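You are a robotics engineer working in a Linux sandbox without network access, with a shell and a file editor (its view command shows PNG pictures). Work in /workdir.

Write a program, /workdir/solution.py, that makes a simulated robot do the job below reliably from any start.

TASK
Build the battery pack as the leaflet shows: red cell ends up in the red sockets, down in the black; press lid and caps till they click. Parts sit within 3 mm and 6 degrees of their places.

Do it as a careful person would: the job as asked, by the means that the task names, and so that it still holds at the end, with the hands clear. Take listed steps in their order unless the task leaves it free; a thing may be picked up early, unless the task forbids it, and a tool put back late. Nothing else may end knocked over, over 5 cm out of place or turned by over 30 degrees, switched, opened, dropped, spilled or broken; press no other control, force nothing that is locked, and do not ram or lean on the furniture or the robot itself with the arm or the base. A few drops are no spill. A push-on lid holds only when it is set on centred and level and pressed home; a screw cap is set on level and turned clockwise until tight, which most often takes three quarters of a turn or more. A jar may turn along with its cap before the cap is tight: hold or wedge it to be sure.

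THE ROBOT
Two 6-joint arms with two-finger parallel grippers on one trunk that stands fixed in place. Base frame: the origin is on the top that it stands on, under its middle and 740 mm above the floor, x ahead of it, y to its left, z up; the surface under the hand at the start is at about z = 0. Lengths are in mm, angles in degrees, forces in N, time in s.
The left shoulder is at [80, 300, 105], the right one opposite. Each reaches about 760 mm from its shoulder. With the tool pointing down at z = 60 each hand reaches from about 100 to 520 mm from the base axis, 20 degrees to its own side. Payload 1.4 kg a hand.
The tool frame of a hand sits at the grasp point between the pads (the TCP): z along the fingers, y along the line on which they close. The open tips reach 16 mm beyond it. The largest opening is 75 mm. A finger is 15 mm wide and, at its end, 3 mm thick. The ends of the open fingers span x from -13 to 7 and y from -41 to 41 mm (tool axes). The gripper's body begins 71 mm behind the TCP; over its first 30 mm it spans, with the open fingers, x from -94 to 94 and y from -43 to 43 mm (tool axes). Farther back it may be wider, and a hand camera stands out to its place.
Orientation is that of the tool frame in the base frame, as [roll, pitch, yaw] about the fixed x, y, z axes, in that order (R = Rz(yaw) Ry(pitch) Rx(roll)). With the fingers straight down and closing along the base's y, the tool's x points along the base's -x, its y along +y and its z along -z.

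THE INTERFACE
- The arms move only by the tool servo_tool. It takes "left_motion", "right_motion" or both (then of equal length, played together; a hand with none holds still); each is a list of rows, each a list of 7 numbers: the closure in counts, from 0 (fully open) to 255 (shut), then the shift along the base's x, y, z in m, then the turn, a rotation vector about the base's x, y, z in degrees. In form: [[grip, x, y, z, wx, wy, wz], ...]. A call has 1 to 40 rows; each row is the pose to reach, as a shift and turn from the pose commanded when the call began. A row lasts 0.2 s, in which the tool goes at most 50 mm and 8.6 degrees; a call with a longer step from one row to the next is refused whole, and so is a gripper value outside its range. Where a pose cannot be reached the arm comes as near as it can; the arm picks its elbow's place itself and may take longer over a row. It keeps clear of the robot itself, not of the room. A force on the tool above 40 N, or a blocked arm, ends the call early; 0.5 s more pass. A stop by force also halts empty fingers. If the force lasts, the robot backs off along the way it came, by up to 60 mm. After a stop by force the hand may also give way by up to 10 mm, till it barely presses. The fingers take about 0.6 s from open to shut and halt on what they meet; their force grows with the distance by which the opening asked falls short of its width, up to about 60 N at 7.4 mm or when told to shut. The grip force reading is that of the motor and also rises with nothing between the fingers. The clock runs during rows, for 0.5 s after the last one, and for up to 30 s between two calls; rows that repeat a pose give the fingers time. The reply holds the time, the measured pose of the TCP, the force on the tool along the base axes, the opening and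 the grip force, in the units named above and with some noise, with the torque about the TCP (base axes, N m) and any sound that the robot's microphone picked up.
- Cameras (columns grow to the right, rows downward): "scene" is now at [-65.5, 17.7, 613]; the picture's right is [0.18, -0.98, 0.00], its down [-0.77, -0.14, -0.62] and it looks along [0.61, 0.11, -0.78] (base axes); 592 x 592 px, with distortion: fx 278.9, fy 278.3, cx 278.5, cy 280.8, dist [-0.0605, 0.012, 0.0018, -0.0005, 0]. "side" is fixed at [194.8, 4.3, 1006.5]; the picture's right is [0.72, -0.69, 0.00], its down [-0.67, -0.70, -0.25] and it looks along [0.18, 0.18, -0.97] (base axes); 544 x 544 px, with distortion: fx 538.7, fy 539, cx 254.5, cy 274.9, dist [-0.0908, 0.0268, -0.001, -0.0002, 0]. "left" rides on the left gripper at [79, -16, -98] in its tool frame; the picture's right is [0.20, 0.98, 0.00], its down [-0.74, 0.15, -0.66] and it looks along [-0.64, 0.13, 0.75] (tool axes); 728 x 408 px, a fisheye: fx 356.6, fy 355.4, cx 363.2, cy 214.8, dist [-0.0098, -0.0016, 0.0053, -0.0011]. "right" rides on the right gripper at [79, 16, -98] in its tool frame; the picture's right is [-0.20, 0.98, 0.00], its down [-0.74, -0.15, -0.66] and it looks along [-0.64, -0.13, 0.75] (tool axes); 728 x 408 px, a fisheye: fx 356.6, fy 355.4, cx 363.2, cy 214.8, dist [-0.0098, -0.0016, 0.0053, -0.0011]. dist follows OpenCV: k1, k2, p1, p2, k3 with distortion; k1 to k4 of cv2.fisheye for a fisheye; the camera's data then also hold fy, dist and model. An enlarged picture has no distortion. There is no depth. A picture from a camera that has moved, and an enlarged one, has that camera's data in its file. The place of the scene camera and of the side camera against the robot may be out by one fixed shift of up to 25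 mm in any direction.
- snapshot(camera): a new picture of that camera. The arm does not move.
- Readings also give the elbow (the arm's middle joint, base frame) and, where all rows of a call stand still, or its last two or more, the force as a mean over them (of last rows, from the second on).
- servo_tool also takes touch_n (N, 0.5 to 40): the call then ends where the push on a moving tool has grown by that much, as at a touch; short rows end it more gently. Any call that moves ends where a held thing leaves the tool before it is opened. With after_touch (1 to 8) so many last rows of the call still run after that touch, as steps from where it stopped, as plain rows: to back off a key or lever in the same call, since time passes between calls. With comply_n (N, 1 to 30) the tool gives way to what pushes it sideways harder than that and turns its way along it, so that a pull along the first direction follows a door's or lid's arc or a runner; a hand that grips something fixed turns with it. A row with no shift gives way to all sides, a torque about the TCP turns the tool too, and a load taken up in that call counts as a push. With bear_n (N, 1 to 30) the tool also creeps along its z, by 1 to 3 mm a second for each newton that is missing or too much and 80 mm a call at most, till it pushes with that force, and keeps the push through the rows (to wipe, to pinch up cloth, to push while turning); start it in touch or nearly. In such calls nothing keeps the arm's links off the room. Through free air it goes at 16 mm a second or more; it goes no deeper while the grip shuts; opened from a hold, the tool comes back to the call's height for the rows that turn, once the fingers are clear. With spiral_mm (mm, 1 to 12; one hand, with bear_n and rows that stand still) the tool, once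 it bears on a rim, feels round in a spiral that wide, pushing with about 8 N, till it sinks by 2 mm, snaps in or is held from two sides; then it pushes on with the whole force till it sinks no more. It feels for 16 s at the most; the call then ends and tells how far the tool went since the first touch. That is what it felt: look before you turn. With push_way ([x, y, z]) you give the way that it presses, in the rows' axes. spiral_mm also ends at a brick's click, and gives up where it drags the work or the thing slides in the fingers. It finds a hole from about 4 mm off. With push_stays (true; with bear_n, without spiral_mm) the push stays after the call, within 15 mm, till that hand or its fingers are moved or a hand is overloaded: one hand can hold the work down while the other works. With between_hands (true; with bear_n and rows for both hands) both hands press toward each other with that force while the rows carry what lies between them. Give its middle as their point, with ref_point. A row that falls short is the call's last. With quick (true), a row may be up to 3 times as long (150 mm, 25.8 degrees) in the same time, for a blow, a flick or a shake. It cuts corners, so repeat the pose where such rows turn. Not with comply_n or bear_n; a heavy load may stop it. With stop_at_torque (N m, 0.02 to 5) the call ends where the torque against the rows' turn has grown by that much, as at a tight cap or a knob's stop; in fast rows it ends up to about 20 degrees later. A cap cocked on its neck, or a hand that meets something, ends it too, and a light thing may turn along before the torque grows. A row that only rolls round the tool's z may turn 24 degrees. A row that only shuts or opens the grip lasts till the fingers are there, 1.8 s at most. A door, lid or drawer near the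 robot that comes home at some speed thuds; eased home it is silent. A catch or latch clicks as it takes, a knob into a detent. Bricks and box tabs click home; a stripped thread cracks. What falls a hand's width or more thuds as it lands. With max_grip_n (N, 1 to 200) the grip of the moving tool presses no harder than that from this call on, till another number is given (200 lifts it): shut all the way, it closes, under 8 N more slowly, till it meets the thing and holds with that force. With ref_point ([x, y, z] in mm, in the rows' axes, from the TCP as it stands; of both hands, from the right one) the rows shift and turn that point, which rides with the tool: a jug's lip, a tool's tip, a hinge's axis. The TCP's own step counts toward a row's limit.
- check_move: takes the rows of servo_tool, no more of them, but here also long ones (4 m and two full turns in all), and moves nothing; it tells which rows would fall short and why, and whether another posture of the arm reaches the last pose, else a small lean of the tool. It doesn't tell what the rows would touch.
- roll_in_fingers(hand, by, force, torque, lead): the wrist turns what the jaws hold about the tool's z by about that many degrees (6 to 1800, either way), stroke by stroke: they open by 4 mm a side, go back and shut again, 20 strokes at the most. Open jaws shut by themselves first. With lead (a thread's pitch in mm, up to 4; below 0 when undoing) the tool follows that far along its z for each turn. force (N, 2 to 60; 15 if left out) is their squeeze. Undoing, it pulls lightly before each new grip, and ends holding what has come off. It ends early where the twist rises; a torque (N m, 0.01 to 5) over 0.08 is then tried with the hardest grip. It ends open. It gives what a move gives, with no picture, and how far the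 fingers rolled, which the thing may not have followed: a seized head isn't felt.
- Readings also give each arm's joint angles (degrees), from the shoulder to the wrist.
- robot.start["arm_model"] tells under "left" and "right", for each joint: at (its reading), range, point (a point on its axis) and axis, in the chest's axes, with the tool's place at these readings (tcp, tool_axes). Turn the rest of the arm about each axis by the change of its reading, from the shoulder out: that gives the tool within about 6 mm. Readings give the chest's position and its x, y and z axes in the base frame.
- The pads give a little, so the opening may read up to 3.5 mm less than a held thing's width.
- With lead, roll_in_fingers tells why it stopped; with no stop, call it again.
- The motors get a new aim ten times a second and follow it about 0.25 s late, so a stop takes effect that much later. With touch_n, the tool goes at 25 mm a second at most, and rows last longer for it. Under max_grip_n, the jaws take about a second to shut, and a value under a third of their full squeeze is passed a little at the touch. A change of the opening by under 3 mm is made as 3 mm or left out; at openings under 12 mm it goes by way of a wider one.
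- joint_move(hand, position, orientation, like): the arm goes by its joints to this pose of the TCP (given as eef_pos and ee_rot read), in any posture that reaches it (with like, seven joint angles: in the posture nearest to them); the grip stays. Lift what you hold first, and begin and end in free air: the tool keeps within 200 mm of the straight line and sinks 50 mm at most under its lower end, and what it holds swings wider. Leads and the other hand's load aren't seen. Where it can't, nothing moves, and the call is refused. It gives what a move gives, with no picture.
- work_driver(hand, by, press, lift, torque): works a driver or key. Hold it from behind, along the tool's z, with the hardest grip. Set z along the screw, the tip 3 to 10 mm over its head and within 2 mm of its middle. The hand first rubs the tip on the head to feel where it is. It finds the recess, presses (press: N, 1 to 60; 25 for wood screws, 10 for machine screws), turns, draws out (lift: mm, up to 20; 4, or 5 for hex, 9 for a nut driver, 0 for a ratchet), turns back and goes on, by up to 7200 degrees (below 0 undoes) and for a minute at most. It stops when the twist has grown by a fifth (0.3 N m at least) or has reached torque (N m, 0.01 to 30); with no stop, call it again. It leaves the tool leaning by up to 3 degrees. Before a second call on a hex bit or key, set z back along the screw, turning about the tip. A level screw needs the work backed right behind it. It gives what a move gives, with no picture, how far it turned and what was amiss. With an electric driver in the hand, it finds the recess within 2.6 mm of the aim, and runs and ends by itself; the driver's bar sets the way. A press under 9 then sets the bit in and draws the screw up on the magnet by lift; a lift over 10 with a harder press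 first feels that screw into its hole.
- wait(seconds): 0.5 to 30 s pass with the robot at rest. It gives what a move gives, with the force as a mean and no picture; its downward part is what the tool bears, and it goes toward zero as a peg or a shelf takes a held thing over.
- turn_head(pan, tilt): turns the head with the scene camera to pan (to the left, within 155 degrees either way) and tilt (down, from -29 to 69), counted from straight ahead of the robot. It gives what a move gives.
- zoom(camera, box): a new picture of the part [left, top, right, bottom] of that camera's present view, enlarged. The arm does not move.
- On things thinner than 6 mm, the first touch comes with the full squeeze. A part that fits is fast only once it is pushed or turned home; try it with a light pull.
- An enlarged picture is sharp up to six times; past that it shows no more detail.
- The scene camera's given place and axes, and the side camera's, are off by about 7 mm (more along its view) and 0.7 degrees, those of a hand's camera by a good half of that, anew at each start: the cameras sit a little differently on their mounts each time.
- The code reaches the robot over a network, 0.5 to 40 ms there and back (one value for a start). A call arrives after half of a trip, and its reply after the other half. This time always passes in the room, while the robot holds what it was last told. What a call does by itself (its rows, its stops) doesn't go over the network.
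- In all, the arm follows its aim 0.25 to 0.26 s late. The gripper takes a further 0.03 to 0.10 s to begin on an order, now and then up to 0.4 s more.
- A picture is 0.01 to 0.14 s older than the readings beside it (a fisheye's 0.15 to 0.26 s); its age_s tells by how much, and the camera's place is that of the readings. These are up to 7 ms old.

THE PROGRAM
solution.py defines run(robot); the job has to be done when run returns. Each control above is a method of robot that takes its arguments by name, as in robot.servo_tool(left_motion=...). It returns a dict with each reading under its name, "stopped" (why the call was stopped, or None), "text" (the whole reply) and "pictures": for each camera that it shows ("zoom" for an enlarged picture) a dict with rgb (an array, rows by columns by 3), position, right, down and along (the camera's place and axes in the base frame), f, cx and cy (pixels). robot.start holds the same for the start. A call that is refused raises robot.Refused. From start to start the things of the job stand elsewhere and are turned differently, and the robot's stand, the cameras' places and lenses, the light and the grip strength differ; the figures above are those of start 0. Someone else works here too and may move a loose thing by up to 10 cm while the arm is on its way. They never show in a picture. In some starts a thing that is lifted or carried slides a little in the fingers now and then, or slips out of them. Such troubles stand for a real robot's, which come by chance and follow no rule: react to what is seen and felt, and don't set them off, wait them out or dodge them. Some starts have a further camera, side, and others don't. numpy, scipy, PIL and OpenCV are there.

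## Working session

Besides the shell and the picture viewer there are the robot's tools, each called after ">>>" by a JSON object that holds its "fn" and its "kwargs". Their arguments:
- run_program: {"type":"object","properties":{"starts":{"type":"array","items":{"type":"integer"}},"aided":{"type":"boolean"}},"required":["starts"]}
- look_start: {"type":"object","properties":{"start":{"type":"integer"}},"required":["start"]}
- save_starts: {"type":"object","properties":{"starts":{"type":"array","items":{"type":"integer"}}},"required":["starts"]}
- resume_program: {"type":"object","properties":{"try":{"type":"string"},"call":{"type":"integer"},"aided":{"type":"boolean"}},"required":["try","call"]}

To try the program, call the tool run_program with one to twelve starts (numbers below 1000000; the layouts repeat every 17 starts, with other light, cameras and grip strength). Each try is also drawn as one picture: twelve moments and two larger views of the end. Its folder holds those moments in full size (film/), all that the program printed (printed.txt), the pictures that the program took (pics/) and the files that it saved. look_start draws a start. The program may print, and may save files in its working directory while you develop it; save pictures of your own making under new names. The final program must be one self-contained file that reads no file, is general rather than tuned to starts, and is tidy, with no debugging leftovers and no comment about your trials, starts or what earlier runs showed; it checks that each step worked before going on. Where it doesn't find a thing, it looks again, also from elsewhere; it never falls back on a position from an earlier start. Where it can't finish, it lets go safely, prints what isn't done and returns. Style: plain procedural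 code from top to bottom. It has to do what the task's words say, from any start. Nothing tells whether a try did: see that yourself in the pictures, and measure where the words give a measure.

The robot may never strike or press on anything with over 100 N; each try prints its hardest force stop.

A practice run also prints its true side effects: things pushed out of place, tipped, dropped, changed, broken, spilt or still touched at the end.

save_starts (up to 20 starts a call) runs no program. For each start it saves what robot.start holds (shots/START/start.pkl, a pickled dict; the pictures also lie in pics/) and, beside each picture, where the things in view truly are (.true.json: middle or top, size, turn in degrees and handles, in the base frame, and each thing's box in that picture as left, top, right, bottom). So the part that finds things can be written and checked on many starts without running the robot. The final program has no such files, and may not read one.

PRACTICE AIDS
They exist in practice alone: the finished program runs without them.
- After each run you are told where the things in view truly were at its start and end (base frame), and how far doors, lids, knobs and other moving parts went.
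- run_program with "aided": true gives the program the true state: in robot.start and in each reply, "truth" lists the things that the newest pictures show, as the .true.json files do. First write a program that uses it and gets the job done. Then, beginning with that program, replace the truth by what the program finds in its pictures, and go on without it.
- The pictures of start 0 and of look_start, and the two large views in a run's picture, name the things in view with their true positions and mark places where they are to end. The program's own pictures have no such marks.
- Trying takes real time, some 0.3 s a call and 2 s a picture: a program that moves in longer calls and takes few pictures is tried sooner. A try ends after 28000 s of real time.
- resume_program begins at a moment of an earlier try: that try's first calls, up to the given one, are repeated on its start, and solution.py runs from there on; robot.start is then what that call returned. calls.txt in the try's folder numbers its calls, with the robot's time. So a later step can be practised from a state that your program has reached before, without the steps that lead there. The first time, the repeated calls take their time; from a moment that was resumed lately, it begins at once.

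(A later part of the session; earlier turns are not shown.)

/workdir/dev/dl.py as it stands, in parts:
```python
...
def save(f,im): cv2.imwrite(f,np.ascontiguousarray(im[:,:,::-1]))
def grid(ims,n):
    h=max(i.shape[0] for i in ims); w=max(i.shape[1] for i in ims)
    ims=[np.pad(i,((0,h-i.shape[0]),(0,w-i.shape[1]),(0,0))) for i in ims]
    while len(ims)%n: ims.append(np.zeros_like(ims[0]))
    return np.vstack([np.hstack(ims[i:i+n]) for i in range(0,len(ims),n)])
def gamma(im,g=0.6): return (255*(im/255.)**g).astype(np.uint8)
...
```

View /tmp/a.png

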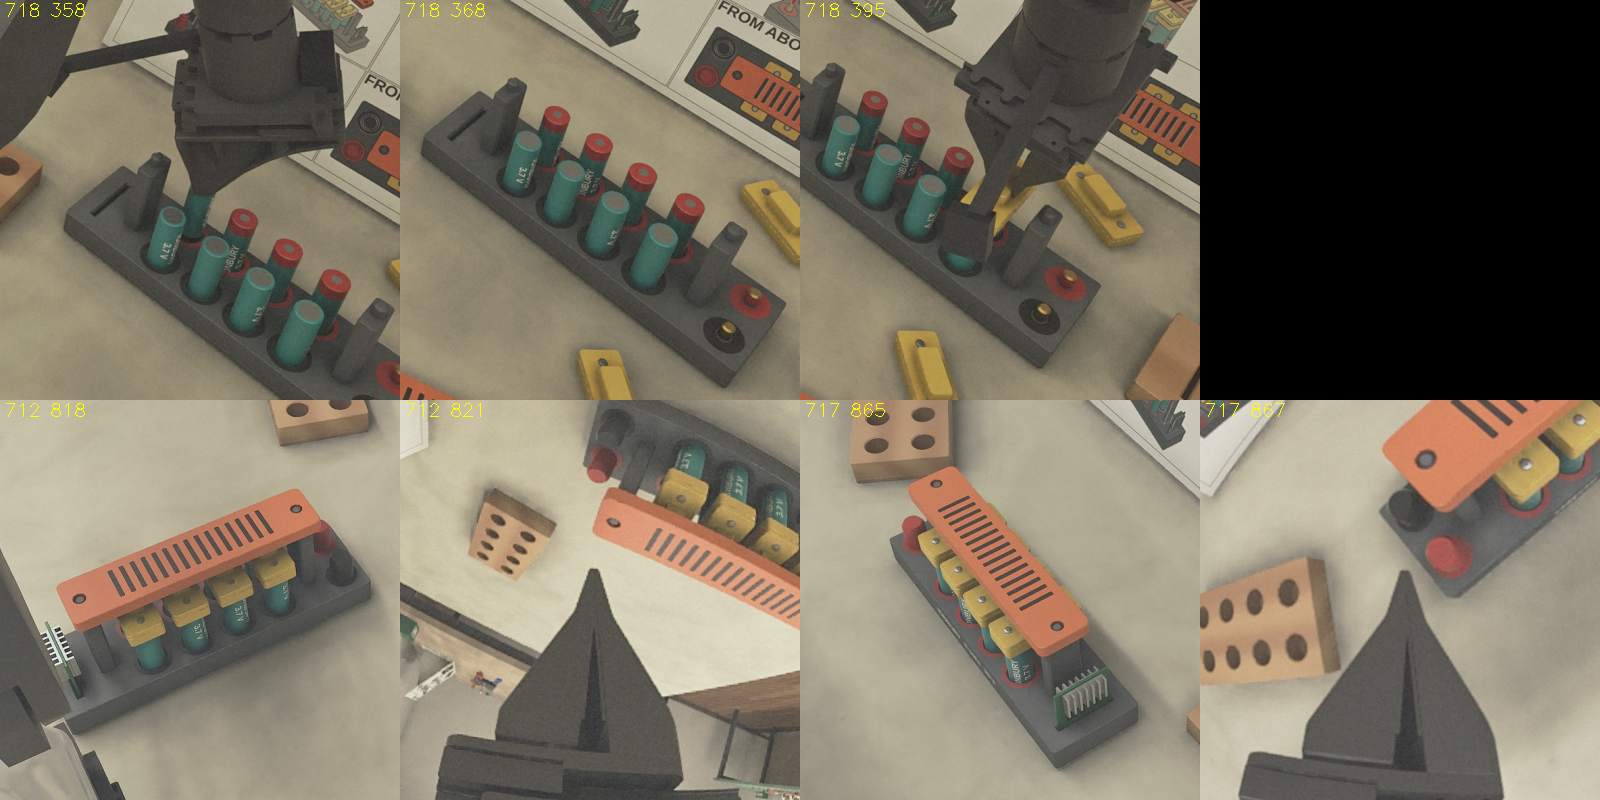

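```bash
cd /workdir/dev; cat > t66.py <<'E'
from dl import *
num=lambda f:int(os.path.basename(f).split('_')[0])
fs=[f for f in sorted(glob.glob('/workdir/runs/051_start716/pics/*.png'),key=num) if 380<=num(f)<=520]
print([os.path.basename(f) for f in fs])
A=[]
for f in [f for f in fs if 'zoom' in f][:4]:
    im=cv2.resize(gamma(cv2.imread(f)[:,:,::-1],0.7),(400,400),interpolation=cv2.INTER_AREA); cv2.putText(im,f'716 {num(f)}',(4,16),0,0.6,(255,255,0)); A.append(im)
save('/tmp/c.png',grid(A,4))
E
OMP_NUM_THREADS=1 python t66.py
```

```text
['386_left.png', '391_left.png', '393_left.png', '395_left.png', '403_left.png', '408_left.png', '411_left.png', '415_left.png', '424_left.png', '433_right.png', '435_right.png', '437_right.png', '449_right.png', '454_right.png', '459_right.png', '460_zoom.png', '470_right.png', '474_zoom.png', '479_left.png', '481_left.png', '483_left.png', '491_left.png', '494_left.png', '499_left.png', '500_zoom.png', '506_left.png', '510_left.png', '512_left.png', '514_left.png']
```

```bash
cd /workdir/dev; cat > t66.py <<'E'
from dl import *
A=[]
for n in ('460_zoom','474_zoom','500_zoom'):
    im=cv2.resize(gamma(cv2.imread(f'/workdir/runs/051_start716/pics/{n}.png')[:,:,::-1],0.7),(450,450),interpolation=cv2.INTER_AREA); cv2.putText(im,'716 '+n,(4,16),0,0.6,(255,255,0)); A.append(im)
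save('/tmp/c.png',grid(A,3))
E
OMP_NUM_THREADS=1 python t66.py
```

```text
(no output)
```

View /workdir/runs/051_start716/pics/474_zoom.png

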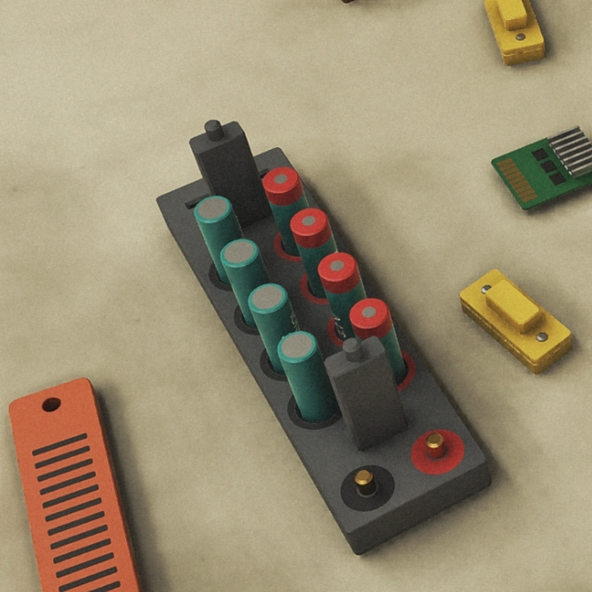

